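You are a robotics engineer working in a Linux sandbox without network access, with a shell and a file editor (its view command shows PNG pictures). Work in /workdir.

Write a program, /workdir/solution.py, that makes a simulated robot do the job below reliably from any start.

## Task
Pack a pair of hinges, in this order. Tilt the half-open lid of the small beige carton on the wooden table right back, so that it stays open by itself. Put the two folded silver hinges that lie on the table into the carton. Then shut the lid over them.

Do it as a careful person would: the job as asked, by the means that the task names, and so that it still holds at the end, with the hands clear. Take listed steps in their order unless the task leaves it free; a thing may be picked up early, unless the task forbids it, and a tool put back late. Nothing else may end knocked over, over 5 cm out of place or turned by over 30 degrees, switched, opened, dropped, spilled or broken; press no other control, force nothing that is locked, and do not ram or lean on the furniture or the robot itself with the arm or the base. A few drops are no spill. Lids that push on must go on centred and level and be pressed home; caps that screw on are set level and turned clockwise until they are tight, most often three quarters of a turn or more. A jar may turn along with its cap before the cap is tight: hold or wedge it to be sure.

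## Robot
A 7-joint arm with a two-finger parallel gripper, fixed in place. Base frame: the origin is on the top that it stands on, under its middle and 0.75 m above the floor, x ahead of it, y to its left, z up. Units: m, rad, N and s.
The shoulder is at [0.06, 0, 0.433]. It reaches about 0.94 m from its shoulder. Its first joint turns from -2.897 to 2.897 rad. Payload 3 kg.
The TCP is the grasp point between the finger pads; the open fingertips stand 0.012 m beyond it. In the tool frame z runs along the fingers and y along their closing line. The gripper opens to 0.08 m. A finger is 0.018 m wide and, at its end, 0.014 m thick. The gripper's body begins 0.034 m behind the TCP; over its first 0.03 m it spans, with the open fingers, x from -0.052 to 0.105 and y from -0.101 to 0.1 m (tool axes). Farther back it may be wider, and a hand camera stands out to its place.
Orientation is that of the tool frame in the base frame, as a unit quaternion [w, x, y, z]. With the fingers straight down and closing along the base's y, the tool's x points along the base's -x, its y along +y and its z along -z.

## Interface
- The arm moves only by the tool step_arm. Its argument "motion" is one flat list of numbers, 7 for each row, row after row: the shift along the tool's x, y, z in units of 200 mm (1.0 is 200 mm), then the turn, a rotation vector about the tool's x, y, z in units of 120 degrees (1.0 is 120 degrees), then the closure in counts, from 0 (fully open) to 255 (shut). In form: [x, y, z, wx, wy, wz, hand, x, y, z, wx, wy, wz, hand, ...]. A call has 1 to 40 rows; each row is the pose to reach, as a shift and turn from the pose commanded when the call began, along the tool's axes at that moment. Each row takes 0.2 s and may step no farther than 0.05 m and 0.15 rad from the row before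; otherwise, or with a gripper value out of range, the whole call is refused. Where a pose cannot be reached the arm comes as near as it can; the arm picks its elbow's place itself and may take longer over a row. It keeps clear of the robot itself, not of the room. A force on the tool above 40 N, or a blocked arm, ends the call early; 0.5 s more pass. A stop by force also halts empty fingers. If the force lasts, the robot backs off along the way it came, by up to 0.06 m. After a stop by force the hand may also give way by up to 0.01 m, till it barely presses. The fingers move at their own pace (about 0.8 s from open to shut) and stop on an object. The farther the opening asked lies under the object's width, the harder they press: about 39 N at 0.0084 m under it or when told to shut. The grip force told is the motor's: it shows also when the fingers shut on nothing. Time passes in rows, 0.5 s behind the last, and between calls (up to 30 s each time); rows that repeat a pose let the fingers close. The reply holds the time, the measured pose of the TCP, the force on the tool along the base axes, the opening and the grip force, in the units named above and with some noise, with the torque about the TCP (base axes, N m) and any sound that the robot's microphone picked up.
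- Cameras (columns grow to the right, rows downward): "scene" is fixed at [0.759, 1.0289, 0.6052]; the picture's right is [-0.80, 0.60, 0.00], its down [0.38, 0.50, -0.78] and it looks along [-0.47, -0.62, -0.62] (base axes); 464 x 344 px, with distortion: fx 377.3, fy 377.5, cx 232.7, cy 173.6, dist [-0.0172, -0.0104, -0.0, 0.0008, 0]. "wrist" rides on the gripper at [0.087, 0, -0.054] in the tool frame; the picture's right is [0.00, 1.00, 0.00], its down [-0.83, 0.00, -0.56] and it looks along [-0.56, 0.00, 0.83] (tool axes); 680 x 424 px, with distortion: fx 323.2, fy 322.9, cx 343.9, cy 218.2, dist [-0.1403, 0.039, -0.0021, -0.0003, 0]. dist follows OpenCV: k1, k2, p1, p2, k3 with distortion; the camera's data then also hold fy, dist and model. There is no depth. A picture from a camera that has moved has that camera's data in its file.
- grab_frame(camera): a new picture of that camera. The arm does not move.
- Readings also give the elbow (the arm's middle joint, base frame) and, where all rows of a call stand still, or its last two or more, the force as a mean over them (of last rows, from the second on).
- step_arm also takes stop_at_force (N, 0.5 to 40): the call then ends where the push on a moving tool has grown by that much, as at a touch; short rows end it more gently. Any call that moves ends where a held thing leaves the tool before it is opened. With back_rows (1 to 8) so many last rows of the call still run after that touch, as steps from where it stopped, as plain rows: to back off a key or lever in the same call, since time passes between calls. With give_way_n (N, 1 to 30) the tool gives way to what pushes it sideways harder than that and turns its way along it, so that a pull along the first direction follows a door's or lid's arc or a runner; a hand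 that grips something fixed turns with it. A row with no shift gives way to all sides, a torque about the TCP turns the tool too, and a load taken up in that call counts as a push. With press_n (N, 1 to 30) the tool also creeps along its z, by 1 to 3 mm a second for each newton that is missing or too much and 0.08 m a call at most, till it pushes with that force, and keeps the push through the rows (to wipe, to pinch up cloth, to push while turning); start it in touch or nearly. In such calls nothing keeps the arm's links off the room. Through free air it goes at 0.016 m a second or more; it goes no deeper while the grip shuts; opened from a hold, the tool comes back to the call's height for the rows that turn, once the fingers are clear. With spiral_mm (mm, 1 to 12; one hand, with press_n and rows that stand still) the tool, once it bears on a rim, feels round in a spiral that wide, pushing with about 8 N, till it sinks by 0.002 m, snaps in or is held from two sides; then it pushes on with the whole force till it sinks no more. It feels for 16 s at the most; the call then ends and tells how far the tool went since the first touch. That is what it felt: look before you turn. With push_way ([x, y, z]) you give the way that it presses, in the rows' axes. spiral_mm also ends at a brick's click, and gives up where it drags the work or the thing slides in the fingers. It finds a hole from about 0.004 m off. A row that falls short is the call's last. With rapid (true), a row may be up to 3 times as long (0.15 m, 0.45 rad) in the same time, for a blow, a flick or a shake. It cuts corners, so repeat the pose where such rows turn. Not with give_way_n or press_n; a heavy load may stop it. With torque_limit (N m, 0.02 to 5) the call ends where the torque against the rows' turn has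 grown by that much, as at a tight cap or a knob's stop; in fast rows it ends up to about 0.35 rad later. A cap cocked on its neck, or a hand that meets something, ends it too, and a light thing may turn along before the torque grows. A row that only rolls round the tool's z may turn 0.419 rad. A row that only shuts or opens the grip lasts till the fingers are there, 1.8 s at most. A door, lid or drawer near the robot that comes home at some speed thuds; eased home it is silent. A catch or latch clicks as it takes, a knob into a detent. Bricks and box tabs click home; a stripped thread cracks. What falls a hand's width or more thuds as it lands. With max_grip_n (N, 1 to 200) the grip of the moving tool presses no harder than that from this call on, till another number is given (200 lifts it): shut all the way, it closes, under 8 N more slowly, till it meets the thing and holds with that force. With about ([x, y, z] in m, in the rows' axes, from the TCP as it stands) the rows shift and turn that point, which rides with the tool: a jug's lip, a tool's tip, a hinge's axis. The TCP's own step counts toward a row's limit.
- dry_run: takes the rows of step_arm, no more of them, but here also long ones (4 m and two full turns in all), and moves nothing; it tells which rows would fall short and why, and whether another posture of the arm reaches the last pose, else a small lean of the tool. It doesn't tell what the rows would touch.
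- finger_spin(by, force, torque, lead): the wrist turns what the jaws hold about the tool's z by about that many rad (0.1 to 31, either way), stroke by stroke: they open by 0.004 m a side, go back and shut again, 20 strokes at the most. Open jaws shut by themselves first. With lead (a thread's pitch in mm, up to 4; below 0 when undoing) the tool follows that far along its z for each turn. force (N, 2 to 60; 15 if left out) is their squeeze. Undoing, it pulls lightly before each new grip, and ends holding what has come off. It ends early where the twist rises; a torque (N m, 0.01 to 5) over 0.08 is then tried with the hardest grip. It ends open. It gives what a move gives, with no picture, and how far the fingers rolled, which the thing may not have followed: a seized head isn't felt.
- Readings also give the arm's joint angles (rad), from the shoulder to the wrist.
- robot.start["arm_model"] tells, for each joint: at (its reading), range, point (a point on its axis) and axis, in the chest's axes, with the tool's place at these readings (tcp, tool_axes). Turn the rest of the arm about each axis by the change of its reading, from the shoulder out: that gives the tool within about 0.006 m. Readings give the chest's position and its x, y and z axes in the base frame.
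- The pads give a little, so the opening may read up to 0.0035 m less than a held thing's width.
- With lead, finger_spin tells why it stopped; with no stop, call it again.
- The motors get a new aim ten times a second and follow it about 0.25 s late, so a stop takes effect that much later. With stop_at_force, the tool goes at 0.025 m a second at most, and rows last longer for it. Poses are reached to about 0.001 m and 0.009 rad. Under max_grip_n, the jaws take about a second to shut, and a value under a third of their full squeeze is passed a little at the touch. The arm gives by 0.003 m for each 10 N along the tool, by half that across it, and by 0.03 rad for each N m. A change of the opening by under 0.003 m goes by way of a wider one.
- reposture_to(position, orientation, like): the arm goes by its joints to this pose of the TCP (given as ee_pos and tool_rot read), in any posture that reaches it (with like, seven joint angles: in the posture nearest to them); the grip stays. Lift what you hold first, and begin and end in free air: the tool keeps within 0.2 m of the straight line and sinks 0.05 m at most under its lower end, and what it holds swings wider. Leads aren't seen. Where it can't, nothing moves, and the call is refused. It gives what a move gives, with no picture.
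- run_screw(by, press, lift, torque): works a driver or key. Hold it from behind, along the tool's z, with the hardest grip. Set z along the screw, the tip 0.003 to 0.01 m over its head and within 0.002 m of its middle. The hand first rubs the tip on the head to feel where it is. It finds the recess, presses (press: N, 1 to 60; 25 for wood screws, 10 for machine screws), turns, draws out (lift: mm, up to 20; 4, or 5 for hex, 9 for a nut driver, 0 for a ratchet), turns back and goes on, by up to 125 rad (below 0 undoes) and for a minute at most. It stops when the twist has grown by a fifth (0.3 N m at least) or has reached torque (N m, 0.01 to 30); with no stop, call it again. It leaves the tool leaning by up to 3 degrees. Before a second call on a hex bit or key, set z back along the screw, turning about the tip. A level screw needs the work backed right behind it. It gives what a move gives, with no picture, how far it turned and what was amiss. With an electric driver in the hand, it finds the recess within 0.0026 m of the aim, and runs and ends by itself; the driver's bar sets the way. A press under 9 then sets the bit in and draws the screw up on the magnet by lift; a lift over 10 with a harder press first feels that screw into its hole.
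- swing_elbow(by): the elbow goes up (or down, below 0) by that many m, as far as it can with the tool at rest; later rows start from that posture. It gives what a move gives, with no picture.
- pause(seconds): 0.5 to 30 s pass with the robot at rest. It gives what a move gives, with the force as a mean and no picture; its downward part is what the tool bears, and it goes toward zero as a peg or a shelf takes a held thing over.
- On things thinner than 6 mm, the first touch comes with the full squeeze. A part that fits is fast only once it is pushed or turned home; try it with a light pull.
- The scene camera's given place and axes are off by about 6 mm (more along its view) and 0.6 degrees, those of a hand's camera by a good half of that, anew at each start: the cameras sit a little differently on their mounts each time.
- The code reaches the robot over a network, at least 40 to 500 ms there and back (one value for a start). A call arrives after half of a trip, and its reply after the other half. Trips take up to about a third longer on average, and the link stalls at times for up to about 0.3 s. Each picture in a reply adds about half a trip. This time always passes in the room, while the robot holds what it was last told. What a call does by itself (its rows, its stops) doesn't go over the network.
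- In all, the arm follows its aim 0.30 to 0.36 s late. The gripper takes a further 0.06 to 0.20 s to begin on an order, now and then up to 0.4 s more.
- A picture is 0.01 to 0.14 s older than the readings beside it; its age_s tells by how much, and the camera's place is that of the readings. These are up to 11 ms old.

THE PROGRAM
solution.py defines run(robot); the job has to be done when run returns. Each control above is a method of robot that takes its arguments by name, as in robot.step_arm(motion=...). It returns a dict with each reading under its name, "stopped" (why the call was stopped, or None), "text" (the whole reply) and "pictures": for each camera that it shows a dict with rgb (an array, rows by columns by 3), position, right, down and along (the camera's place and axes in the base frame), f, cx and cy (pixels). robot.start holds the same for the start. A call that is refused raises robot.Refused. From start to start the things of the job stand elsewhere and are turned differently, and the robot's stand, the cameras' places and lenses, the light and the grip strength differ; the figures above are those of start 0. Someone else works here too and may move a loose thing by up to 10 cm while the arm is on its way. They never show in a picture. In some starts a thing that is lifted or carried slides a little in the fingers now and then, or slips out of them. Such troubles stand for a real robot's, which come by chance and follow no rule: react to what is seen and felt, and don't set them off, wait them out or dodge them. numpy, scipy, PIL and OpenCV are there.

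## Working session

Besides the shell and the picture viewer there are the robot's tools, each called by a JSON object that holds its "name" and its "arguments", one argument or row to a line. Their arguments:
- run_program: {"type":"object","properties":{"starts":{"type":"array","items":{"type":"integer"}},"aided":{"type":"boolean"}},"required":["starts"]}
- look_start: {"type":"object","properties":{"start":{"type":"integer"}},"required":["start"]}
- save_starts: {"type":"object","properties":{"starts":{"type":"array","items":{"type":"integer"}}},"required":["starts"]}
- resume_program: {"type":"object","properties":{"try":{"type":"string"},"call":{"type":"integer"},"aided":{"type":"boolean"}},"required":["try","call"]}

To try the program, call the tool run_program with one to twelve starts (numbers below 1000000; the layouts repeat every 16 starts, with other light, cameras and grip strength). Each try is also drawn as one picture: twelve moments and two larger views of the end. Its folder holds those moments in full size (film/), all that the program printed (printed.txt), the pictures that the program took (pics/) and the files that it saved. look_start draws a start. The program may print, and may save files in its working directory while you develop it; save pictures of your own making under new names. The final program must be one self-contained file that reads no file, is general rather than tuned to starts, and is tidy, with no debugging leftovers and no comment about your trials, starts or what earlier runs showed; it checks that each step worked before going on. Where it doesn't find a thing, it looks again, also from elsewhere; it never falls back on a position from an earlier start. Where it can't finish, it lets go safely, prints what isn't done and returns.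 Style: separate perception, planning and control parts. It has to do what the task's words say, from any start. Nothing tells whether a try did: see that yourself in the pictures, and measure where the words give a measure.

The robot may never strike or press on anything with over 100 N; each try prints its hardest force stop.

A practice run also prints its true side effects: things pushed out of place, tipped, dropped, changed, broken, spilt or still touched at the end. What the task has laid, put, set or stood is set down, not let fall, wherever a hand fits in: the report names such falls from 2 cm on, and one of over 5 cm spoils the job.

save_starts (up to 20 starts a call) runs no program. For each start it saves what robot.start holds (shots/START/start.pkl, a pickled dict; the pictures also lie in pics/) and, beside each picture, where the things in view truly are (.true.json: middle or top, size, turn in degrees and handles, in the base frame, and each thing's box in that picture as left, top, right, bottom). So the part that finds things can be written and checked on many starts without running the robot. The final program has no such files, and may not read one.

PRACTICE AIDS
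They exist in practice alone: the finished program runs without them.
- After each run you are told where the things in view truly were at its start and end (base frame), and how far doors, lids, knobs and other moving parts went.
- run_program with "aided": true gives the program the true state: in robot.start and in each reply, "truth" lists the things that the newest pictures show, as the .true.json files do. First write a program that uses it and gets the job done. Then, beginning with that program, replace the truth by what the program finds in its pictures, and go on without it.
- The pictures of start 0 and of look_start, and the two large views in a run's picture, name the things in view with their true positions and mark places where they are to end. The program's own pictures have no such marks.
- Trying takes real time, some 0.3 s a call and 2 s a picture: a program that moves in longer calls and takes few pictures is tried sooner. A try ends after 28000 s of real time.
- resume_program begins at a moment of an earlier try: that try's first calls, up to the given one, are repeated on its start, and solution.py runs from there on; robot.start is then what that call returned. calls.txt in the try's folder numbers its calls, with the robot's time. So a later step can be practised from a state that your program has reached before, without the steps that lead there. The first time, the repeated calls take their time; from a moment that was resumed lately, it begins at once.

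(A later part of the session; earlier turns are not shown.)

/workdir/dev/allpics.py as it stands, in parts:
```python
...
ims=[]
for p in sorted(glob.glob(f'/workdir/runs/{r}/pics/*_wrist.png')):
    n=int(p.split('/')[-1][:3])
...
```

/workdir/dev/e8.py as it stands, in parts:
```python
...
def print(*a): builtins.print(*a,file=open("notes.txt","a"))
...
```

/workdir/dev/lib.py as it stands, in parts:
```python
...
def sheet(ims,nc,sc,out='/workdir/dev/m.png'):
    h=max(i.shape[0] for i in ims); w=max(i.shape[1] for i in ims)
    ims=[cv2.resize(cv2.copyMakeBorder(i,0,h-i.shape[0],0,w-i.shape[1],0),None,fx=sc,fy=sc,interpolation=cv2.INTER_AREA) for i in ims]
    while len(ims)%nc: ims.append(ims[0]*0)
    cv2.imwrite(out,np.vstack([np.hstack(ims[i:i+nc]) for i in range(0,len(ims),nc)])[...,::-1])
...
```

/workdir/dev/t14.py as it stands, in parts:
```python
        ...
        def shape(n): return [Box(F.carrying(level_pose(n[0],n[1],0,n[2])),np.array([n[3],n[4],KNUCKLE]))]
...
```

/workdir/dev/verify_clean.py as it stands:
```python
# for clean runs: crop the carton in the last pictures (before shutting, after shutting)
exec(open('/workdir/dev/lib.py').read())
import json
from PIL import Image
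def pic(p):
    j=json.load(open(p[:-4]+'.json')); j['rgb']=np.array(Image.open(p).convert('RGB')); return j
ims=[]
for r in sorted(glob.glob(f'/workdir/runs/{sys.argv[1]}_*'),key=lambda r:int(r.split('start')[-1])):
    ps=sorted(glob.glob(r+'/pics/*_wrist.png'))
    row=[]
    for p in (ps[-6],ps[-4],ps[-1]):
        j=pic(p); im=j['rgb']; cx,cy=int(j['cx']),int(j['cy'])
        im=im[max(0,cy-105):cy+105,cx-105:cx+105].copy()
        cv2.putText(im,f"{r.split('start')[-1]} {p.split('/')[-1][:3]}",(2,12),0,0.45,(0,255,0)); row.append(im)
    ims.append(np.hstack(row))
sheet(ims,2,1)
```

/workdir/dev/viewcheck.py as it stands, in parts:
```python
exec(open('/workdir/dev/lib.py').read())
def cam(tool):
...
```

{"name": "run_program", "arguments": {
  "starts": [110000,110001,110002,110003,110004,110005,110006,110007,110008,110009,110010,110011]
}}

```text
start 110000: the program ran to its end; ended at 223 s after 95 calls; force stops 0; side effects: none; picture: runs/050_start110000/film.png
truly, at the start (base frame, m): carton lid middle [0.431, 0.347, 0.045], turned to 65.0 degrees (shut 0.0, open 150.0); butt hinge middle [0.605, 0.628, 0.003], turned -40.0 degrees; hinge carton top [0.424, 0.354, 0.001], turned -135.0 degrees; butt hinge middle [0.376, 0.435, 0.003], turned -101.0 degrees; twin electrodes middle [0.561, 0.005, 0.135], slid to -0.0 (shut 0.0, open 0.031); hinge carton middle [0.424, 0.354, 0.014], turned -135.0 degrees; welding shuttle middle [0.507, 0.002, 0.028], slid to 0.0 (shut 0.0, open 0.105); hinge leaf middle [0.377, 0.437, 0.005], turned to 180.0 degrees (shut 180.0, open 0.0); bench welder main switch middle [0.479, -0.149, 0.106], turned to 0.0 degrees (shut 0.0, open 90.0)
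truly, at the end (base frame, m): carton lid middle [0.42, 0.358, 0.027], turned to -0.0 degrees (shut 0.0, open 150.0); hinge carton top [0.421, 0.357, 0.001], turned -135.0 degrees; hinge carton middle [0.421, 0.357, 0.014], turned -135.0 degrees; welding shuttle middle [0.507, 0.002, 0.028], slid to 0.0 (shut 0.0, open 0.105)
truly, parts that move: carton lid turns from 0 (shut) to 150 (open) degrees: 65 at the start, -0 to 150 on the way, -0 at the end; twin electrodes slides from 0 (shut) to 31 (open) mm: -0 at the start, -0 to -0 on the way, -0 at the end; welding shuttle slides from 0 (shut) to 105 (open) mm: 0 at the start, 0 to 0 on the way, 0 at the end; hinge leaf turns from 180 (shut) to 0 (open) degrees: 180 at the start, 180 to 180 on the way, 180 at the end; bench welder main switch turns from 0 (shut) to 90 (open) degrees: 0 at the start, 0 to 0 on the way, 0 at the end; hinge leaf turns from 180 (shut) to 0 (open) degrees: 180 at the start, 180 to 180 on the way, 180 at the end; hinge leaf turns from 180 (shut) to 0 (open) degrees: 180 at the start, 179.9 to 180 on the way, 179.9 at the end; hinge leaf turns from 180 (shut) to 0 (open) degrees: 180 at the start, 180 to 180 on the way, 180 at the end
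Both hinges are in the carton and its lid is shut.

start 110001: the program ran to its end; ended at 215 s after 98 calls; force stops 0; side effects: none; picture: runs/050_start110001/film.png
truly, at the start (base frame, m): carton lid middle [0.395, 0.312, 0.045], turned to 65.0 degrees (shut 0.0, open 150.0); butt hinge middle [0.561, 0.489, 0.003], turned 66.0 degrees; hinge carton top [0.389, 0.318, 0.001], turned -135.0 degrees; butt hinge middle [0.27, 0.301, 0.003], turned 125.0 degrees; hinge carton middle [0.389, 0.318, 0.014], turned -135.0 degrees; hinge leaf middle [0.271, 0.299, 0.005], turned to 180.0 degrees (shut 180.0, open 0.0); hinge leaf middle [0.56, 0.487, 0.005], turned to 180.0 degrees (shut 180.0, open 0.0); twin electrodes middle [0.525, -0.03, 0.135], slid to -0.0 (shut 0.0, open 0.031); welding shuttle middle [0.472, -0.033, 0.028], slid to 0.0 (shut 0.0, open 0.105)
truly, at the end (base frame, m): carton lid middle [0.383, 0.324, 0.027], turned to -0.0 degrees (shut 0.0, open 150.0); hinge carton top [0.384, 0.322, 0.001], turned -135.0 degrees; hinge carton middle [0.384, 0.322, 0.014], turned -135.0 degrees; welding shuttle middle [0.472, -0.033, 0.028], slid to 0.0 (shut 0.0, open 0.105)
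truly, parts that move: carton lid turns from 0 (shut) to 150 (open) degrees: 65 at the start, -0 to 150 on the way, -0 at the end; hinge leaf turns from 180 (shut) to 0 (open) degrees: 180 at the start, 180 to 180 on the way, 180 at the end; hinge leaf turns from 180 (shut) to 0 (open) degrees: 180 at the start, 180 to 180 on the way, 180 at the end; twin electrodes slides from 0 (shut) to 31 (open) mm: -0 at the start, -0 to -0 on the way, -0 at the end; welding shuttle slides from 0 (shut) to 105 (open) mm: 0 at the start, 0 to 0 on the way, 0 at the end; hinge leaf turns from 180 (shut) to 0 (open) degrees: 180 at the start, 180 to 180 on the way, 180 at the end; hinge leaf turns from 180 (shut) to 0 (open) degrees: 180 at the start, 180 to 180 on the way, 180 at the end; hinge leaf turns from 180 (shut) to 0 (open) degrees: 180 at the start, 180 to 180 on the way, 180 at the end
Both hinges are in the carton and its lid is shut.

start 110002: the program ran to its end; ended at 223 s after 95 calls; force stops 0; side effects: none; picture: runs/050_start110002/film.png
truly, at the start (base frame, m): carton lid middle [0.501, 0.418, 0.045], turned to 65.0 degrees (shut 0.0, open 150.0); butt hinge middle [0.545, 0.572, 0.003], turned 128.0 degrees; hinge carton top [0.495, 0.424, 0.001], turned -135.0 degrees; butt hinge middle [0.262, 0.278, 0.003], turned 22.0 degrees; twin electrodes middle [0.631, 0.076, 0.135], slid to -0.0 (shut 0.0, open 0.031); welding shuttle middle [0.578, 0.073, 0.028], slid to 0.0 (shut 0.0, open 0.105); bench welder main switch middle [0.549, -0.078, 0.106], turned to 0.0 degrees (shut 0.0, open 90.0); bench welder heat dial middle [0.501, -0.126, 0.106], turned to 0.0 degrees (shut -50.0, open 50.0); steel flap blank middle [0.389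, -0.071, 0.001], turned -114.0 degrees; hinge leaf middle [0.26, 0.277, 0.005], turned to 180.0 degrees (shut 180.0, open 0.0); bench welder weld button middle [0.545, -0.177, 0.211], slid to -0.0 (shut 0.0, open 0.005); bench welder counter reset button middle [0.455, -0.176, 0.107], slid to -0.0 (shut 0.0, open 0.003); hinge carton middle [0.495, 0.424, 0.014], turned -135.0 degrees; steel flap blank middle [0.296, -0.117, 0.001], turned -148.0 degrees
truly, at the end (base frame, m): carton lid middle [0.49, 0.431, 0.027], turned to -0.0 degrees (shut 0.0, open 150.0); hinge carton top [0.491, 0.43, 0.001], turned -135.0 degrees; hinge carton middle [0.491, 0.43, 0.014], turned -135.0 degrees; twin electrodes middle [0.631, 0.076, 0.135], slid to -0.0 (shut 0.0, open 0.031); welding shuttle middle [0.578, 0.073, 0.028], slid to 0.0 (shut 0.0, open 0.105)
truly, parts that move: carton lid turns from 0 (shut) to 150 (open) degrees: 65 at the start, -0 to 150 on the way, -0 at the end; twin electrodes slides from 0 (shut) to 31 (open) mm: -0 at the start, -0 to -0 on the way, -0 at the end; welding shuttle slides from 0 (shut) to 105 (open) mm: 0 at the start, 0 to 0 on the way, 0 at the end; bench welder main switch turns from 0 (shut) to 90 (open) degrees: 0 at the start, 0 to 0 on the way, 0 at the end; bench welder heat dial turns from -50 (shut) to 50 (open) degrees: 0 at the start, 0 to 0 on the way, 0 at the end; hinge leaf turns from 180 (shut) to 0 (open) degrees: 180 at the start, 180 to 180 on the way, 180 at the end; bench welder weld button slides from 0 (shut) to 5 (open) mm: -0 at the start, -0 to -0 on the way, -0 at the end; bench welder counter reset button slides from 0 (shut) to 3 (open) mm: -0 at the start, -0 to -0 on the way, -0 at the end
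Both hinges are in the carton and its lid is shut.

start 110003: the program ran to its end; ended at 282 s after 110 calls; force stops 0; side effects: none; picture: runs/050_start110003/film.png
truly, at the start (base frame, m): carton lid middle [0.431, 0.347, 0.045], turned to 65.0 degrees (shut 0.0, open 150.0); butt hinge middle [0.609, 0.51, 0.003], turned -57.0 degrees; hinge carton top [0.424, 0.354, 0.001], turned -135.0 degrees; butt hinge middle [0.353, 0.452, 0.003], turned 149.0 degrees; twin electrodes middle [0.561, 0.005, 0.135], slid to -0.0 (shut 0.0, open 0.031); welding shuttle middle [0.507, 0.002, 0.028], slid to 0.0 (shut 0.0, open 0.105); bench welder main switch middle [0.479, -0.149, 0.106], turned to 0.0 degrees (shut 0.0, open 90.0); bench welder heat dial middle [0.43, -0.197, 0.106], turned to 0.0 degrees (shut -50.0, open 50.0); steel flap blank middle [0.318, -0.141, 0.001], turned -114.0 degrees; hinge carton middle [0.424, 0.354, 0.014], turned -135.0 degrees; steel flap blank middle [0.225, -0.188, 0.001], turned -148.0 degrees
truly, at the end (base frame, m): carton lid middle [0.413, 0.364, 0.027], turned to -0.0 degrees (shut 0.0, open 150.0); hinge carton top [0.415, 0.362, 0.001], turned -134.0 degrees; hinge carton middle [0.415, 0.362, 0.014], turned -134.0 degrees; twin electrodes middle [0.561, 0.005, 0.135], slid to -0.0 (shut 0.0, open 0.031); welding shuttle middle [0.507, 0.002, 0.028], slid to 0.0 (shut 0.0, open 0.105)
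truly, parts that move: carton lid turns from 0 (shut) to 150 (open) degrees: 65 at the start, -0 to 150 on the way, -0 at the end; twin electrodes slides from 0 (shut) to 31 (open) mm: -0 at the start, -0 to -0 on the way, -0 at the end; welding shuttle slides from 0 (shut) to 105 (open) mm: 0 at the start, 0 to 0 on the way, 0 at the end; bench welder main switch turns from 0 (shut) to 90 (open) degrees: 0 at the start, 0 to 0 on the way, 0 at the end; bench welder heat dial turns from -50 (shut) to 50 (open) degrees: 0 at the start, 0 to 0 on the way, 0 at the end; hinge leaf turns from 180 (shut) to 0 (open) degrees: 180 at the start, 180 to 180 on the way, 180 at the end; hinge leaf turns from 180 (shut) to 0 (open) degrees: 180 at the start, 180 to 180 on the way, 180 at the end; hinge leaf turns from 180 (shut) to 0 (open) degrees: 177.5 at the start, 177.5 to 177.5 on the way, 177.5 at the end
Trying again: the hinge left the fingers
Both hinges are in the carton and its lid is shut.

start 110004: the program ran to its end; ended at 249 s after 97 calls; force stops 0; side effects: none; picture: runs/050_start110004/film.png
truly, at the start (base frame, m): carton lid middle [0.431, 0.347, 0.045], turned to 65.0 degrees (shut 0.0, open 150.0); butt hinge middle [0.506, 0.396, 0.003], turned -115.0 degrees; hinge carton top [0.424, 0.354, 0.001], turned -135.0 degrees; butt hinge middle [0.28, 0.111, 0.003], turned 45.0 degrees; hinge carton middle [0.424, 0.354, 0.014], turned -135.0 degrees; hinge leaf middle [0.507, 0.397, 0.005], turned to 180.0 degrees (shut 180.0, open 0.0); hinge leaf middle [0.279, 0.11, 0.005], turned to 180.0 degrees (shut 180.0, open 0.0); twin electrodes middle [0.561, 0.005, 0.135], slid to -0.0 (shut 0.0, open 0.031); welding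 shuttle middle [0.507, 0.002, 0.028], slid to 0.0 (shut 0.0, open 0.105)
truly, at the end (base frame, m): carton lid middle [0.417, 0.359, 0.027], turned to -0.0 degrees (shut 0.0, open 150.0); hinge carton top [0.419, 0.357, 0.001], turned -134.0 degrees; hinge carton middle [0.419, 0.357, 0.014], turned -134.0 degrees; twin electrodes middle [0.561, 0.005, 0.135], slid to -0.0 (shut 0.0, open 0.031); welding shuttle middle [0.507, 0.002, 0.028], slid to 0.0 (shut 0.0, open 0.105)
truly, parts that move: carton lid turns from 0 (shut) to 150 (open) degrees: 65 at the start, -0 to 150 on the way, -0 at the end; hinge leaf turns from 180 (shut) to 0 (open) degrees: 180 at the start, 180 to 180 on the way, 180 at the end; hinge leaf turns from 180 (shut) to 0 (open) degrees: 180 at the start, 180 to 180 on the way, 180 at the end; twin electrodes slides from 0 (shut) to 31 (open) mm: -0 at the start, -0 to -0 on the way, -0 at the end; welding shuttle slides from 0 (shut) to 105 (open) mm: 0 at the start, 0 to 0 on the way, 0 at the end; hinge leaf turns from 180 (shut) to 0 (open) degrees: 180 at the start, 180 to 180 on the way, 180 at the end; hinge leaf turns from 180 (shut) to 0 (open) degrees: 180 at the start, 180 to 180 on the way, 180 at the end; hinge leaf turns from 180 (shut) to 0 (open) degrees: 180 at the start, 180 to 180 on the way, 180 at the end
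Both hinges are in the carton and its lid is shut.

start 110005: the program ran to its end; ended at 367 s after 149 calls; force stops 0; side effects: none; picture: runs/050_start110005/film.png
truly, at the start (base frame, m): carton lid middle [0.431, 0.347, 0.045], turned to 65.0 degrees (shut 0.0, open 150.0); butt hinge middle [0.476, 0.49, 0.003], turned -125.0 degrees; hinge carton top [0.424, 0.354, 0.001], turned -135.0 degrees; butt hinge middle [0.488, 0.308, 0.003], turned -37.0 degrees; hinge carton middle [0.424, 0.354, 0.014], turned -135.0 degrees; hinge leaf middle [0.477, 0.492, 0.005], turned to 180.0 degrees (shut 180.0, open 0.0)
truly, at the end (base frame, m): carton lid middle [0.42, 0.359, 0.027], turned to -0.0 degrees (shut 0.0, open 150.0); hinge carton top [0.421, 0.358, 0.001], turned -135.0 degrees; hinge carton middle [0.421, 0.358, 0.014], turned -135.0 degrees; twin electrodes middle [0.561, 0.005, 0.135], slid to -0.0 (shut 0.0, open 0.031); welding shuttle middle [0.507, 0.002, 0.028], slid to 0.0 (shut 0.0, open 0.105)
truly, parts that move: carton lid turns from 0 (shut) to 150 (open) degrees: 65 at the start, -0 to 150 on the way, -0 at the end; hinge leaf turns from 180 (shut) to 0 (open) degrees: 180 at the start, 180 to 180 on the way, 180 at the end; twin electrodes slides from 0 (shut) to 31 (open) mm: -0 at the start, -0 to -0 on the way, -0 at the end; hinge leaf turns from 180 (shut) to 0 (open) degrees: 180 at the start, 180 to 180 on the way, 180 at the end; hinge leaf turns from 180 (shut) to 0 (open) degrees: 180 at the start, 180 to 180 on the way, 180 at the end; welding shuttle slides from 0 (shut) to 105 (open) mm: 0 at the start, 0 to 0 on the way, 0 at the end; hinge leaf turns from 180 (shut) to 0 (open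) degrees: 180 at the start, 180 to 180 on the way, 180 at the end; hinge leaf turns from 180 (shut) to 0 (open) degrees: 180 at the start, 180 to 180 on the way, 180 at the end
Trying again: the hinge left the fingers
Trying again: stopped in row 4: the held thing left the tool; the commanded pose is now the measured one
Both hinges are in the carton and its lid is shut.

start 110006: the program ran to its end; ended at 237 s after 99 calls; force stops 0; side effects: none; picture: runs/050_start110006/film.png
truly, at the start (base frame, m): carton lid middle [0.395, 0.312, 0.045], turned to 65.0 degrees (shut 0.0, open 150.0); butt hinge middle [0.542, 0.662, 0.003], turned 131.0 degrees; hinge carton top [0.389, 0.318, 0.001], turned -135.0 degrees; butt hinge middle [0.336, 0.259, 0.003], turned 52.0 degrees; twin electrodes middle [0.525, -0.03, 0.135], slid to -0.0 (shut 0.0, open 0.031); hinge leaf middle [0.335, 0.258, 0.005], turned to 180.0 degrees (shut 180.0, open 0.0); hinge carton middle [0.389, 0.318, 0.014], turned -135.0 degrees; welding shuttle middle [0.472, -0.033, 0.028], slid to 0.0 (shut 0.0, open 0.105)
truly, at the end (base frame, m): carton lid middle [0.384, 0.325, 0.027], turned to -0.0 degrees (shut 0.0, open 150.0); hinge carton top [0.386, 0.324, 0.001], turned -134.0 degrees; hinge carton middle [0.386, 0.324, 0.014], turned -134.0 degrees; twin electrodes middle [0.525, -0.03, 0.135], slid to -0.0 (shut 0.0, open 0.031); welding shuttle middle [0.472, -0.033, 0.028], slid to 0.0 (shut 0.0, open 0.105)
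truly, parts that move: carton lid turns from 0 (shut) to 150 (open) degrees: 65 at the start, -0 to 150 on the way, -0 at the end; twin electrodes slides from 0 (shut) to 31 (open) mm: -0 at the start, -0 to -0 on the way, -0 at the end; hinge leaf turns from 180 (shut) to 0 (open) degrees: 180 at the start, 180 to 180 on the way, 180 at the end; welding shuttle slides from 0 (shut) to 105 (open) mm: 0 at the start, 0 to 0 on the way, 0 at the end; hinge leaf turns from 180 (shut) to 0 (open) degrees: 180 at the start, 180 to 180 on the way, 180 at the end; hinge leaf turns from 180 (shut) to 0 (open) degrees: 180 at the start, 180 to 180 on the way, 180 at the end; hinge leaf turns from 180 (shut) to 0 (open) degrees: 179.7 at the start, 179.7 to 179.7 on the way, 179.7 at the end; hinge leaf turns from 180 (shut) to 0 (open) degrees: 179.6 at the start, 179.6 to 179.6 on the way, 179.6 at the end
Both hinges are in the carton and its lid is shut.

start 110007: the program ran to its end; ended at 203 s after 93 calls; force stops 0; side effects: none; picture: runs/050_start110007/film.png
truly, at the start (base frame, m): carton lid middle [0.431, 0.347, 0.045], turned to 65.0 degrees (shut 0.0, open 150.0); butt hinge middle [0.364, 0.392, 0.003], turned 32.0 degrees; hinge carton top [0.424, 0.354, 0.001], turned -135.0 degrees; butt hinge middle [0.191, 0.277, 0.003], turned 35.0 degrees; twin electrodes middle [0.561, 0.005, 0.135], slid to -0.0 (shut 0.0, open 0.031); welding shuttle middle [0.507, 0.002, 0.028], slid to 0.0 (shut 0.0, open 0.105); bench welder main switch middle [0.479, -0.149, 0.106], turned to 0.0 degrees (shut 0.0, open 90.0); bench welder weld button middle [0.474, -0.247, 0.211], slid to -0.0 (shut 0.0, open 0.005); bench welder heat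 dial middle [0.43, -0.197, 0.106], turned to 0.0 degrees (shut -50.0, open 50.0); bench welder counter reset button middle [0.384, -0.247, 0.107], slid to -0.0 (shut 0.0, open 0.003); steel flap blank middle [0.318, -0.141, 0.001], turned -114.0 degrees; hinge carton middle [0.424, 0.354, 0.014], turned -135.0 degrees
truly, at the end (base frame, m): carton lid middle [0.419, 0.359, 0.027], turned to -0.0 degrees (shut 0.0, open 150.0); hinge carton top [0.421, 0.357, 0.001], turned -135.0 degrees; hinge carton middle [0.421, 0.357, 0.014], turned -135.0 degrees; twin electrodes middle [0.561, 0.005, 0.135], slid to -0.0 (shut 0.0, open 0.031); welding shuttle middle [0.507, 0.002, 0.028], slid to 0.0 (shut 0.0, open 0.105)
truly, parts that move: carton lid turns from 0 (shut) to 150 (open) degrees: 65 at the start, -0 to 150 on the way, -0 at the end; twin electrodes slides from 0 (shut) to 31 (open) mm: -0 at the start, -0 to -0 on the way, -0 at the end; welding shuttle slides from 0 (shut) to 105 (open) mm: 0 at the start, 0 to 0 on the way, 0 at the end; bench welder main switch turns from 0 (shut) to 90 (open) degrees: 0 at the start, 0 to 0 on the way, 0 at the end; bench welder weld button slides from 0 (shut) to 5 (open) mm: -0 at the start, -0 to -0 on the way, -0 at the end; bench welder heat dial turns from -50 (shut) to 50 (open) degrees: 0 at the start, 0 to 0 on the way, 0 at the end; bench welder counter reset button slides from 0 (shut) to 3 (open) mm: -0 at the start, -0 to -0 on the way, -0 at the end; hinge leaf turns from 180 (shut) to 0 (open) degrees: 180 at the start, 180 to 180 on the way, 180 at the end
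Both hinges are in the carton and its lid is shut.

start 110008: the program ran to its end; ended at 264 s after 110 calls; force stops 0; side effects: none; picture: runs/050_start110008/film.png
truly, at the start (base frame, m): carton lid middle [0.466, 0.383, 0.045], turned to 65.0 degrees (shut 0.0, open 150.0); butt hinge middle [0.588, 0.647, 0.003], turned 132.0 degrees; hinge carton top [0.46, 0.389, 0.001], turned -135.0 degrees; butt hinge middle [0.293, 0.221, 0.003], turned 99.0 degrees; twin electrodes middle [0.596, 0.04, 0.135], slid to -0.0 (shut 0.0, open 0.031); welding shuttle middle [0.543, 0.037, 0.028], slid to 0.0 (shut 0.0, open 0.105); bench welder main switch middle [0.514, -0.114, 0.106], turned to 0.0 degrees (shut 0.0, open 90.0); bench welder weld button middle [0.509, -0.212, 0.211], slid to -0.0 (shut 0.0, open 0.005); bench welder heat dial middle [0.466, -0.162, 0.106], turned to 0.0 degrees (shut -50.0, open 50.0); hinge leaf middle [0.293, 0.219, 0.005], turned to 180.0 degrees (shut 180.0, open 0.0); bench welder counter reset button middle [0.419, -0.211, 0.107], slid to -0.0 (shut 0.0, open 0.003); hinge carton middle [0.46, 0.389, 0.014], turned -135.0 degrees; steel flap blank middle [0.354, -0.106, 0.001], turned -114.0 degrees
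truly, at the end (base frame, m): carton lid middle [0.453, 0.395, 0.027], turned to -0.0 degrees (shut 0.0, open 150.0); hinge carton top [0.455, 0.393, 0.001], turned -135.0 degrees; hinge carton middle [0.455, 0.393, 0.014], turned -135.0 degrees; twin electrodes middle [0.596, 0.04, 0.135], slid to -0.0 (shut 0.0, open 0.031); welding shuttle middle [0.543, 0.037, 0.028], slid to 0.0 (shut 0.0, open 0.105)
truly, parts that move: carton lid turns from 0 (shut) to 150 (open) degrees: 65 at the start, -0 to 150 on the way, -0 at the end; twin electrodes slides from 0 (shut) to 31 (open) mm: -0 at the start, -0 to -0 on the way, -0 at the end; welding shuttle slides from 0 (shut) to 105 (open) mm: 0 at the start, 0 to 0 on the way, 0 at the end; bench welder main switch turns from 0 (shut) to 90 (open) degrees: 0 at the start, 0 to 0 on the way, 0 at the end; bench welder weld button slides from 0 (shut) to 5 (open) mm: -0 at the start, -0 to -0 on the way, -0 at the end; bench welder heat dial turns from -50 (shut) to 50 (open) degrees: 0 at the start, 0 to 0 on the way, 0 at the end; hinge leaf turns from 180 (shut) to 0 (open) degrees: 180 at the start, 180 to 180 on the way, 180 at the end; bench welder counter reset button slides from 0 (shut) to 3 (open) mm: -0 at the start, -0 to -0 on the way, -0 at the end
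Both hinges are in the carton and its lid is shut.

start 110009: the program ran to its end; ended at 291 s after 125 calls; force stops 0; side effects: none; picture: runs/050_start110009/film.png
truly, at the start (base frame, m): carton lid middle [0.572, 0.489, 0.045], turned to 65.0 degrees (shut 0.0, open 150.0); butt hinge middle [0.65, 0.57, 0.003], turned 72.0 degrees; hinge carton top [0.566, 0.495, 0.001], turned -135.0 degrees; butt hinge middle [0.224, 0.311, 0.003], turned 56.0 degrees; twin electrodes middle [0.702, 0.147, 0.135], slid to -0.0 (shut 0.0, open 0.031); bench welder main switch middle [0.62, -0.007, 0.106], turned to 0.0 degrees (shut 0.0, open 90.0); welding shuttle middle [0.649, 0.143, 0.028], slid to 0.0 (shut 0.0, open 0.105); bench welder heat dial middle [0.572, -0.056, 0.106], turned to 0.0 degrees (shut -50.0, open 50.0); bench welder weld button middle [0.615, -0.106, 0.211], slid to -0.0 (shut 0.0, open 0.005); steel flap blank middle [0.46, 0.0, 0.001], turned -114.0 degrees; bench welder counter reset button middle [0.525, -0.105, 0.107], slid to -0.0 (shut 0.0, open 0.003); steel flap blank middle [0.366, -0.047, 0.001], turned -148.0 degrees; hinge carton middle [0.566, 0.495, 0.014], turned -135.0 degrees; hinge leaf middle [0.223, 0.309, 0.005], turned to 180.0 degrees (shut 180.0, open 0.0); steel flap blank middle [0.305, -0.136, 0.001], turned -97.0 degrees
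truly, at the end (base frame, m): carton lid middle [0.543, 0.485, 0.027], turned to -0.0 degrees (shut 0.0, open 150.0); hinge carton top [0.545, 0.483, 0.001], turned -134.0 degrees; hinge carton middle [0.545, 0.483, 0.014], turned -134.0 degrees; twin electrodes middle [0.702, 0.147, 0.135], slid to -0.0 (shut 0.0, open 0.031); welding shuttle middle [0.649, 0.143, 0.028], slid to 0.0 (shut 0.0, open 0.105)
truly, parts that move: carton lid turns from 0 (shut) to 150 (open) degrees: 65 at the start, -0 to 150 on the way, -0 at the end; twin electrodes slides from 0 (shut) to 31 (open) mm: -0 at the start, -0 to -0 on the way, -0 at the end; bench welder main switch turns from 0 (shut) to 90 (open) degrees: 0 at the start, 0 to 0 on the way, 0 at the end; welding shuttle slides from 0 (shut) to 105 (open) mm: 0 at the start, 0 to 0 on the way, 0 at the end; bench welder heat dial turns from -50 (shut) to 50 (open) degrees: 0 at the start, 0 to 0 on the way, 0 at the end; bench welder weld button slides from 0 (shut) to 5 (open) mm: -0 at the start, -0 to -0 on the way, -0 at the end; bench welder counter reset button slides from 0 (shut) to 3 (open) mm: -0 at the start, -0 to -0 on the way, -0 at the end; hinge leaf turns from 180 (shut) to 0 (open) degrees: 180 at the start, 179.4 to 180 on the way, 179.4 at the end
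Trying again: the hinge left the fingers
Both hinges are in the carton and its lid is shut.

start 110010: the program ran to its end; ended at 221 s after 96 calls; force stops 0; side effects: none; picture: runs/050_start110010/film.png
truly, at the start (base frame, m): carton lid middle [0.395, 0.312, 0.045], turned to 65.0 degrees (shut 0.0, open 150.0); butt hinge middle [0.3, 0.428, 0.003], turned -57.0 degrees; hinge carton top [0.389, 0.318, 0.001], turned -135.0 degrees; butt hinge middle [0.28, 0.264, 0.003], turned 37.0 degrees; hinge carton middle [0.389, 0.318, 0.014], turned -135.0 degrees; hinge leaf middle [0.299, 0.43, 0.005], turned to 180.0 degrees (shut 180.0, open 0.0); hinge leaf middle [0.278, 0.263, 0.005], turned to 180.0 degrees (shut 180.0, open 0.0)
truly, at the end (base frame, m): carton lid middle [0.385, 0.322, 0.027], turned to -0.0 degrees (shut 0.0, open 150.0); hinge carton top [0.387, 0.32, 0.001], turned -135.0 degrees; hinge carton middle [0.387, 0.32, 0.014], turned -135.0 degrees; welding shuttle middle [0.472, -0.033, 0.028], slid to 0.0 (shut 0.0, open 0.105)
truly, parts that move: carton lid turns from 0 (shut) to 150 (open) degrees: 65 at the start, -0 to 150 on the way, -0 at the end; hinge leaf turns from 180 (shut) to 0 (open) degrees: 180 at the start, 180 to 180 on the way, 180 at the end; hinge leaf turns from 180 (shut) to 0 (open) degrees: 180 at the start, 180 to 180 on the way, 180 at the end; twin electrodes slides from 0 (shut) to 31 (open) mm: -0 at the start, -0 to -0 on the way, -0 at the end; welding shuttle slides from 0 (shut) to 105 (open) mm: 0 at the start, 0 to 0 on the way, 0 at the end; hinge leaf turns from 180 (shut) to 0 (open) degrees: 180 at the start, 180 to 180 on the way, 180 at the end; hinge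 leaf turns from 180 (shut) to 0 (open) degrees: 179.9 at the start, 179.9 to 179.9 on the way, 179.9 at the end; hinge leaf turns from 180 (shut) to 0 (open) degrees: 180 at the start, 180 to 180 on the way, 180 at the end
Both hinges are in the carton and its lid is shut.

start 110011: the program ran to its end; ended at 224 s after 98 calls; force stops 0; side effects: none; picture: runs/050_start110011/film.png
truly, at the start (base frame, m): carton lid middle [0.431, 0.347, 0.045], turned to 65.0 degrees (shut 0.0, open 150.0); butt hinge middle [0.657, 0.472, 0.003], turned -47.0 degrees; hinge carton top [0.424, 0.354, 0.001], turned -135.0 degrees; butt hinge middle [0.371, 0.418, 0.003], turned 177.0 degrees; twin electrodes middle [0.561, 0.005, 0.135], slid to -0.0 (shut 0.0, open 0.031); welding shuttle middle [0.507, 0.002, 0.028], slid to 0.0 (shut 0.0, open 0.105); bench welder main switch middle [0.479, -0.149, 0.106], turned to 0.0 degrees (shut 0.0, open 90.0); bench welder heat dial middle [0.43, -0.197, 0.106], turned to 0.0 degrees (shut -50.0, open 50.0); hinge carton middle [0.424, 0.354, 0.014], turned -135.0 degrees; steel flap blank middle [0.318, -0.141, 0.001], turned -114.0 degrees; bench welder counter reset button middle [0.384, -0.247, 0.107], slid to -0.0 (shut 0.0, open 0.003); hinge leaf middle [0.373, 0.417, 0.005], turned to 180.0 degrees (shut 180.0, open 0.0); steel flap blank middle [0.225, -0.188, 0.001], turned -148.0 degrees
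truly, at the end (base frame, m): carton lid middle [0.413, 0.363, 0.027], turned to -0.0 degrees (shut 0.0, open 150.0); hinge carton top [0.415, 0.361, 0.001], turned -138.0 degrees; hinge carton middle [0.415, 0.361, 0.014], turned -138.0 degrees; twin electrodes middle [0.561, 0.005, 0.135], slid to -0.0 (shut 0.0, open 0.031); welding shuttle middle [0.507, 0.002, 0.028], slid to 0.0 (shut 0.0, open 0.105)
truly, parts that move: carton lid turns from 0 (shut) to 150 (open) degrees: 65 at the start, -0 to 150 on the way, -0 at the end; twin electrodes slides from 0 (shut) to 31 (open) mm: -0 at the start, -0 to -0 on the way, -0 at the end; welding shuttle slides from 0 (shut) to 105 (open) mm: 0 at the start, 0 to 0 on the way, 0 at the end; bench welder main switch turns from 0 (shut) to 90 (open) degrees: 0 at the start, 0 to 0 on the way, 0 at the end; bench welder heat dial turns from -50 (shut) to 50 (open) degrees: 0 at the start, 0 to 0 on the way, 0 at the end; bench welder counter reset button slides from 0 (shut) to 3 (open) mm: -0 at the start, -0 to -0 on the way, -0 at the end; hinge leaf turns from 180 (shut) to 0 (open) degrees: 180 at the start, 180 to 180 on the way, 180 at the end; hinge leaf turns from 180 (shut) to 0 (open) degrees: 180 at the start, 180 to 180 on the way, 180 at the end
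Both hinges are in the carton and its lid is shut.
```

```bash
cd /workdir; cp solution.py dev/final_candidate.py; rm -rf dev/src_050; cp -r src dev/src_050; python dev/verify_clean.py 050
```

```text
(no output)
```

View /workdir/dev/m.png

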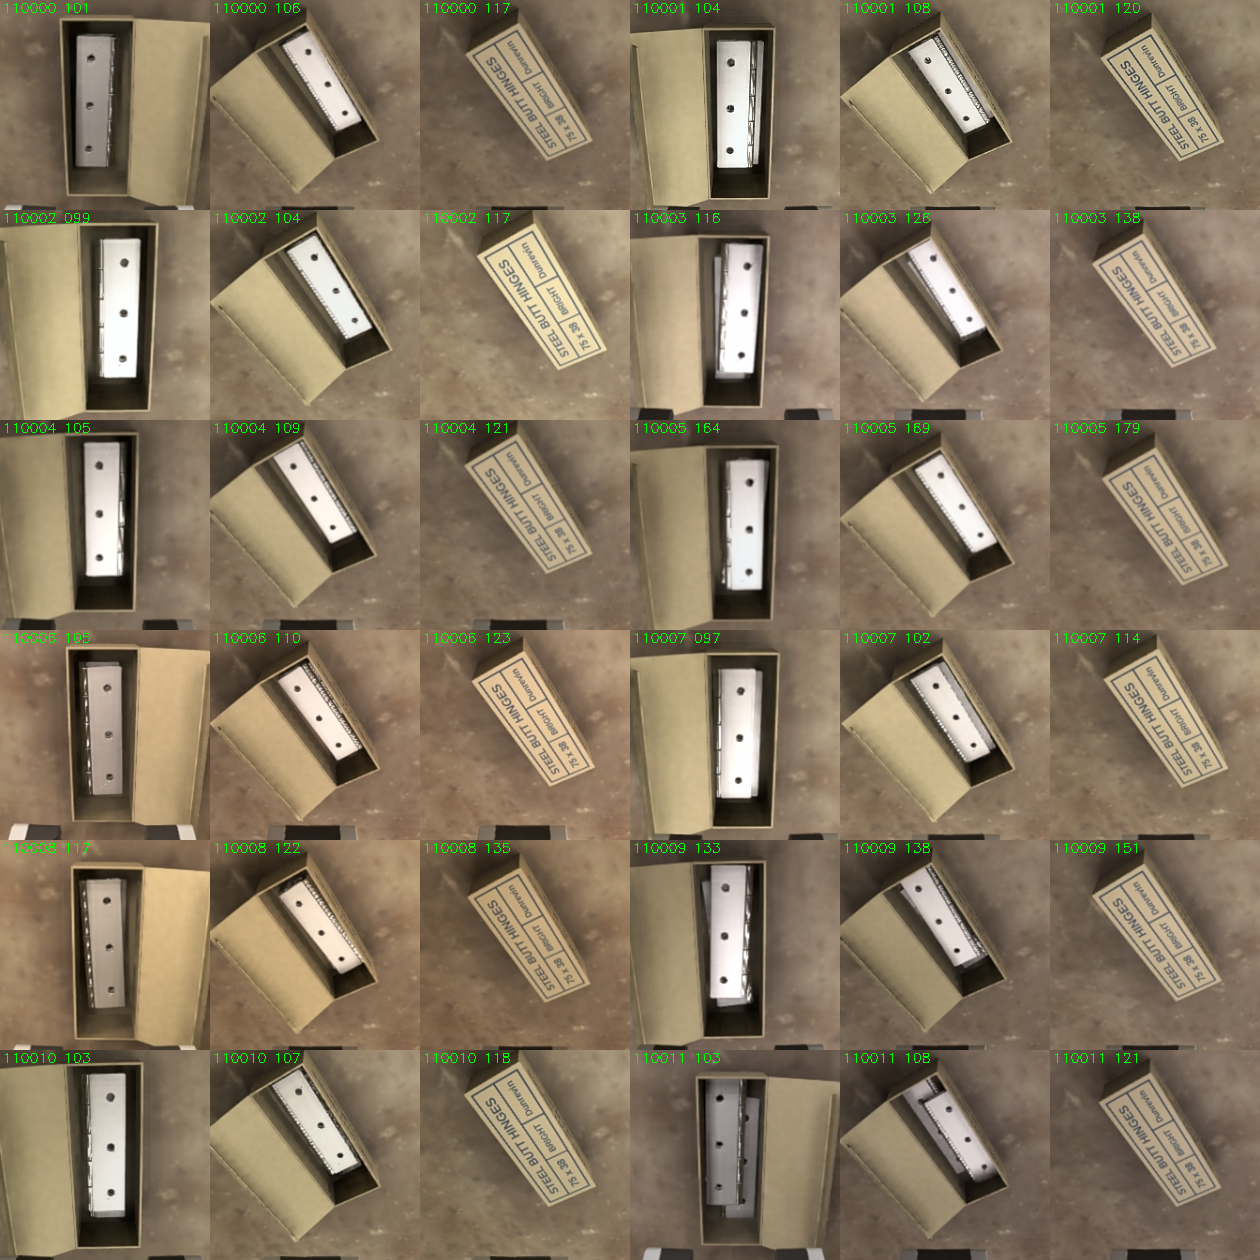

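View /workdir/runs/050_start110005/film.png

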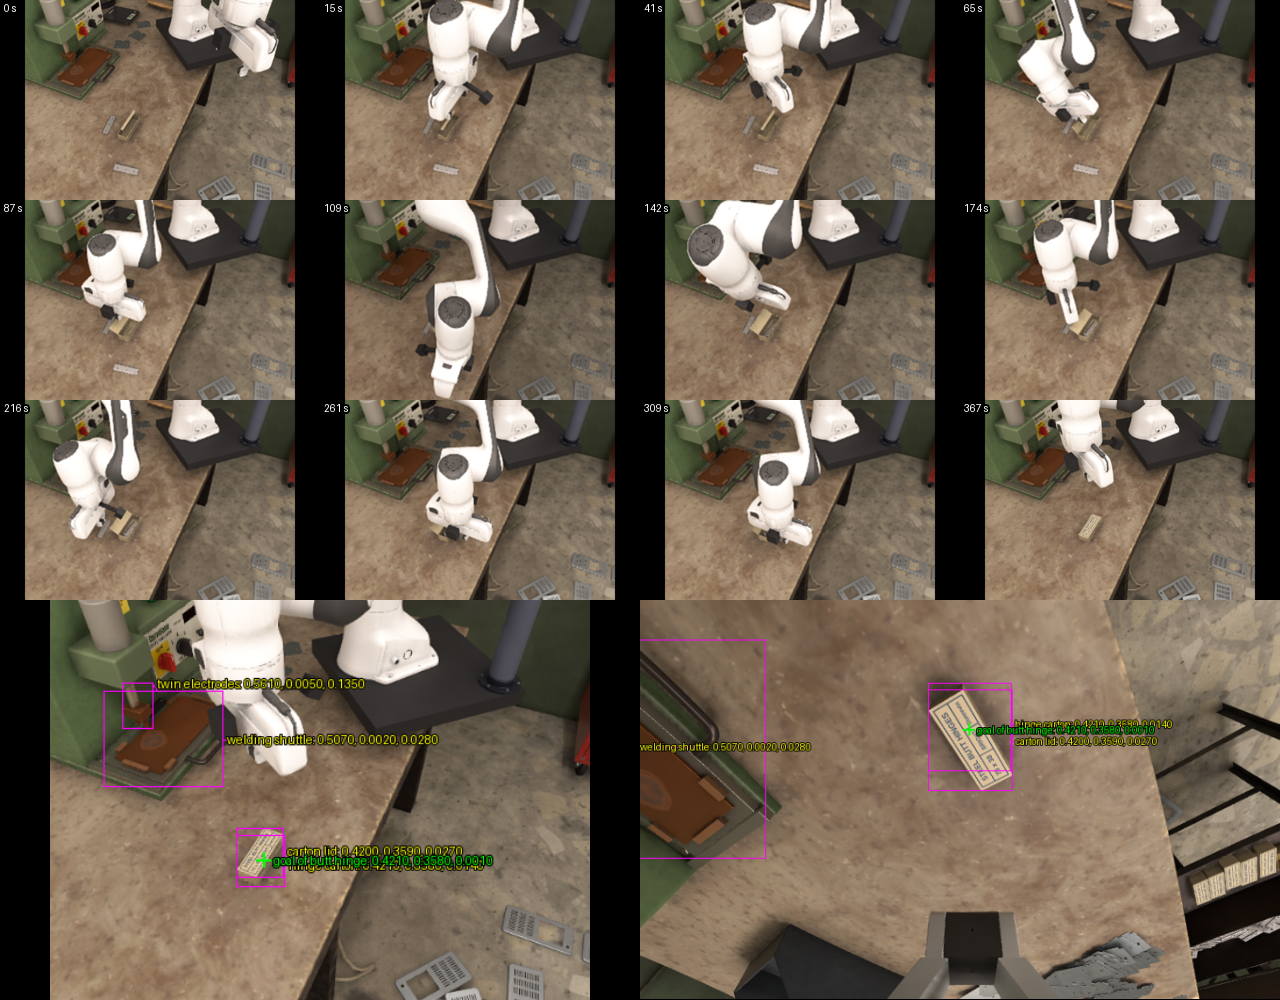

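```bash
cd /workdir; ls runs/050_start110005 runs/050_start110005/film; cat dev/lib.py; head -c 1500 runs/050_start110005/calls.txt; grep -n "left the tool" runs/050_*/calls.txt | cut -c1-300
```

```text
runs/050_start110005:
calls.txt
film
film.png
pics
printed.txt
solution.py

runs/050_start110005/film:
00_0s.png
01_15s.png
02_41s.png
03_65s.png
04_87s.png
05_109s.png
06_142s.png
07_174s.png
08_216s.png
09_261s.png
10_309s.png
11_367s.png
import pickle,time,glob,sys
exec(''.join(open(f'/workdir/src/{f}').read() for f in ('0_head.py','1_perception.py','2_plan.py','3_ctl.py')))
def things(d,name): return [t for t in d['truth'] if t['name']==name]
def tool_of(r):
    w,x,y,z=r['tool_rot']; return Pose(np.array(r['ee_pos'],float),Rotation.from_quat([x,y,z,w]).as_matrix())
def view_of(d,mount=None):
    v=View(d['pic'])
    if mount is not None: v.correct(mount)
    return v.without(finger_shades(tool_of(d['reading']),d['reading']['gripper_width']))
def true_carton(d):
    c=[t for t in things(d,'hinge carton') if 'top' in t]; l=things(d,'carton lid')
    if c and l: return Carton(c[0]['top'][0],c[0]['top'][1],rad(c[0]['yaw'])+np.pi,rad(l[0]['now']))
def wrap(a,p=2*np.pi): return (a+p/2)%p-p/2
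def rgb_of(v): return np.clip(np.exp(v.colour)-8,0,255).astype(np.uint8)
def draw(im,v,boxes,col=(0,255,0)):
    for b in boxes:
        for a,c in v.project(b.corners())[EDGES]: cv2.line(im,tuple(np.round(a*16).astype(int)),tuple(np.round(c*16).astype(int)),col,1,cv2.LINE_AA,4)
def sheet(ims,nc,sc,out='/workdir/dev/m.png'):
    h=max(i.shape[0] for i in ims); w=max(i.shape[1] for i in ims)
    ims=[cv2.resize(cv2.copyMakeBorder(i,0,h-i.shape[0],0,w-i.shape[1],0),None,fx=sc,fy=sc,interpolation=cv2.INTER_AREA) for i in ims]
    while len(ims)%nc: ims.append(ims[0]*0)
    cv2.imwrite(out,np.vstack([np.hstack(ims[i:i+nc]) for i in range(0,len(ims),nc)])[...,::-1])
RUNS=['006_start3']+['007_start%d'%s for s in (4,5,7,8,9,15)]
def load(r): return pickle.load(open(f'/workdir/runs/{r}/log.pkl','rb'))
np.set_printoptions(suppress=True,precision=2,linewidth=200)
def true_hinge(d,near):
    if not things(d,'butt hinge'): return None
    b=min(things(d,'butt hinge'),key=lambda t:gap(t['centre'],near)); ls=[l for l in things(d,'hinge leaf') if gap(l['centre'],b['centre'])<0.03]
    if not ls or ls[0]['now']>178: return Hinge(*b['centre'][:2],rad(b['yaw']+90))
    l=ls[0]; g=rad(180-l['now']); ax=np.array(l['axis']); piv=np.array(l['pivot']); roof=piv[2]>0.007
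    low=min([b['centre'],l['centre']],key=lambda c:c[2]); yaw=bearing(ax)
    if np.cross(UP,ax)@(np.array(low)-piv)<0: yaw+=np.pi
    h=Hinge(0,0,yaw,g,roof); k=h.knuckle_frame().place
    return replace(h,x=piv[0]-k[0],y=piv[1]-k[1])
def calls(run):
    """picture records of a spy run: dict(n,pic,reading,truth)"""
    L=pickle.load(open(f'/workdir/runs/{run}/calls.pkl','rb')); out={}; last=None
    for n,(k,kw,d) in enumerate(L):
        if 'ee_pos' in d: last=d
        if k=='grab_frame': out[n]=dict(n=n,pic=d['pictures'][kw['camera']],reading=last,truth=d.get('truth',[]),cam=kw['camera'])
    return L,out
def mount_of(run):
    import re
    m=re.search(r'mount_error \[(.*)\]',open(f'/workdir/runs/{run}/notes.txt').read()); return np.array(m.group(1).split(),float)/1000
def crop(im,v,pt,h=110):
    c=v.project(np.array(pt)).astype(int); im=cv2.copyMakeBorder(im,h,h,h,h,0); c=np.clip(c,0,[im.shape[1]-2*h,im.shape[0]-2*h]); return im[c[1]:c[1]+2*h,c[0]:c[0]+2*h].copy()
def listing(run,a,b):
    L,_=calls(run)
    for n,(k,kw,d) in enumerate(L):
        if a<=n<=b:
            if k=='step_arm':
                T=tool_of(d); print(n,'t%.1f'%d['time'],len(kw['motion'])//7,'rows',{x:(np.round(y,2).tolist()) for x,y in kw.items() if x!='motion'},'cl %.0f'%kw['motion'][-1],np.round(T.place*1000,1),'z',np.round(T.axes[:,2],2),'F',d['contact_force'],'w',d['gripper_width'],d['gripper_force'],(d['stopped'] or '')[:40])
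            else: print(n,k,kw)
1 0.2 s grab_frame
2 5.4 s step_arm
3 5.7 s grab_frame
4 8.9 s step_arm
5 9.3 s grab_frame
6 14.8 s step_arm
7 15.1 s grab_frame
8 19.7 s step_arm
9 20.1 s grab_frame
10 24.7 s step_arm
11 25.1 s grab_frame
12 35.2 s step_arm
13 35.6 s grab_frame
14 40.2 s step_arm
15 40.6 s grab_frame
16 44.1 s step_arm
17 44.4 s grab_frame
18 46.7 s step_arm
19 48.0 s step_arm
20 50.4 s step_arm
21 51.8 s step_arm
22 58.8 s step_arm
23 64.7 s step_arm
24 67.7 s step_arm
25 70.1 s step_arm
26 73.2 s step_arm
27 73.6 s grab_frame
28 78.1 s step_arm
29 78.5 s grab_frame
30 82.4 s step_arm
31 86.8 s step_arm
32 90.0 s step_arm
33 90.4 s grab_frame
34 95.0 s step_arm
35 95.3 s grab_frame
36 102.1 s step_arm
37 102.5 s grab_frame
38 105.2 s step_arm
39 105.5 s grab_frame
40 107.3 s step_arm
41 108.8 s step_arm
42 110.6 s step_arm
43 112.2 s step_arm
44 115.5 s step_arm
45 115.9 s grab_frame
46 121.5 s step_arm
47 121.8 s grab_frame
48 126.3 s step_arm
49 129.7 s step_arm
50 130.0 s grab_frame
51 132.4 s step_arm
52 134.1 s step_arm
53 140.1 s step_arm
54 142.1 s step_arm
55 142.4 s grab_frame
56 147.4 s step_arm
57 147.8 s grab_frame
58 152.6 s step_arm
59 153.0 s grab_frame
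60 158.1 s step_arm
61 159.5 s step_arm
62 163.5 s step_arm
63 165.6 s step_arm
64 170.2 s step_arm
65 170.5 s grab_frame
66 174.3 s step_arm
67 174.6 s grab_frame
68 179.6 s step_arm
69 179.9 s grab_frame
70 183.3 s step_arm
71 183.6 s grab_frame
72 189.1 s step_arm
73 189.6 s grab_frame
74 203.1 s step_arm
75 204.8 s step_a
```

```bash
cd /workdir; cat > dev/ends.py <<'E'
exec(open('/workdir/dev/lib.py').read())
from PIL import Image
ims=[]
for r in sorted(glob.glob(f'/workdir/runs/{sys.argv[1]}_*'),key=lambda r:int(r.split('start')[-1])):
    fs=sorted(glob.glob(r+'/film/*.png'))
    row=[np.array(Image.open(f).convert('RGB')) for f in (fs[0],fs[-1])]
    im=np.hstack(row).copy(); cv2.putText(im,r.split('start')[-1],(4,20),0,0.7,(0,255,0),2); ims.append(im)
print(ims[0].shape)
sheet(ims,2,700/ims[0].shape[1],'/workdir/dev/ends.png')
E
python dev/ends.py 050
cat > dev/seq.py <<'E'
exec(open('/workdir/dev/lib.py').read())
from PIL import Image
r=glob.glob(f'/workdir/runs/{sys.argv[1]}')[0]; a,b=int(sys.argv[2]),int(sys.argv[3])
ims=[]
for p in sorted(glob.glob(r+'/pics/*_wrist.png')):
    n=int(p.split('/')[-1][:3])
    if a<=n<=b:
        im=np.array(Image.open(p).convert('RGB')); cv2.putText(im,str(n),(4,30),0,1,(0,255,0),2); ims.append(im)
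print(len(ims)); sheet(ims,int(sys.argv[4]) if len(sys.argv)>4 else 5,1400/680/(int(sys.argv[4]) if len(sys.argv)>4 else 5))
E
python dev/seq.py 050_start110005 40 170
```

```text
(400, 1280, 3)
33
```

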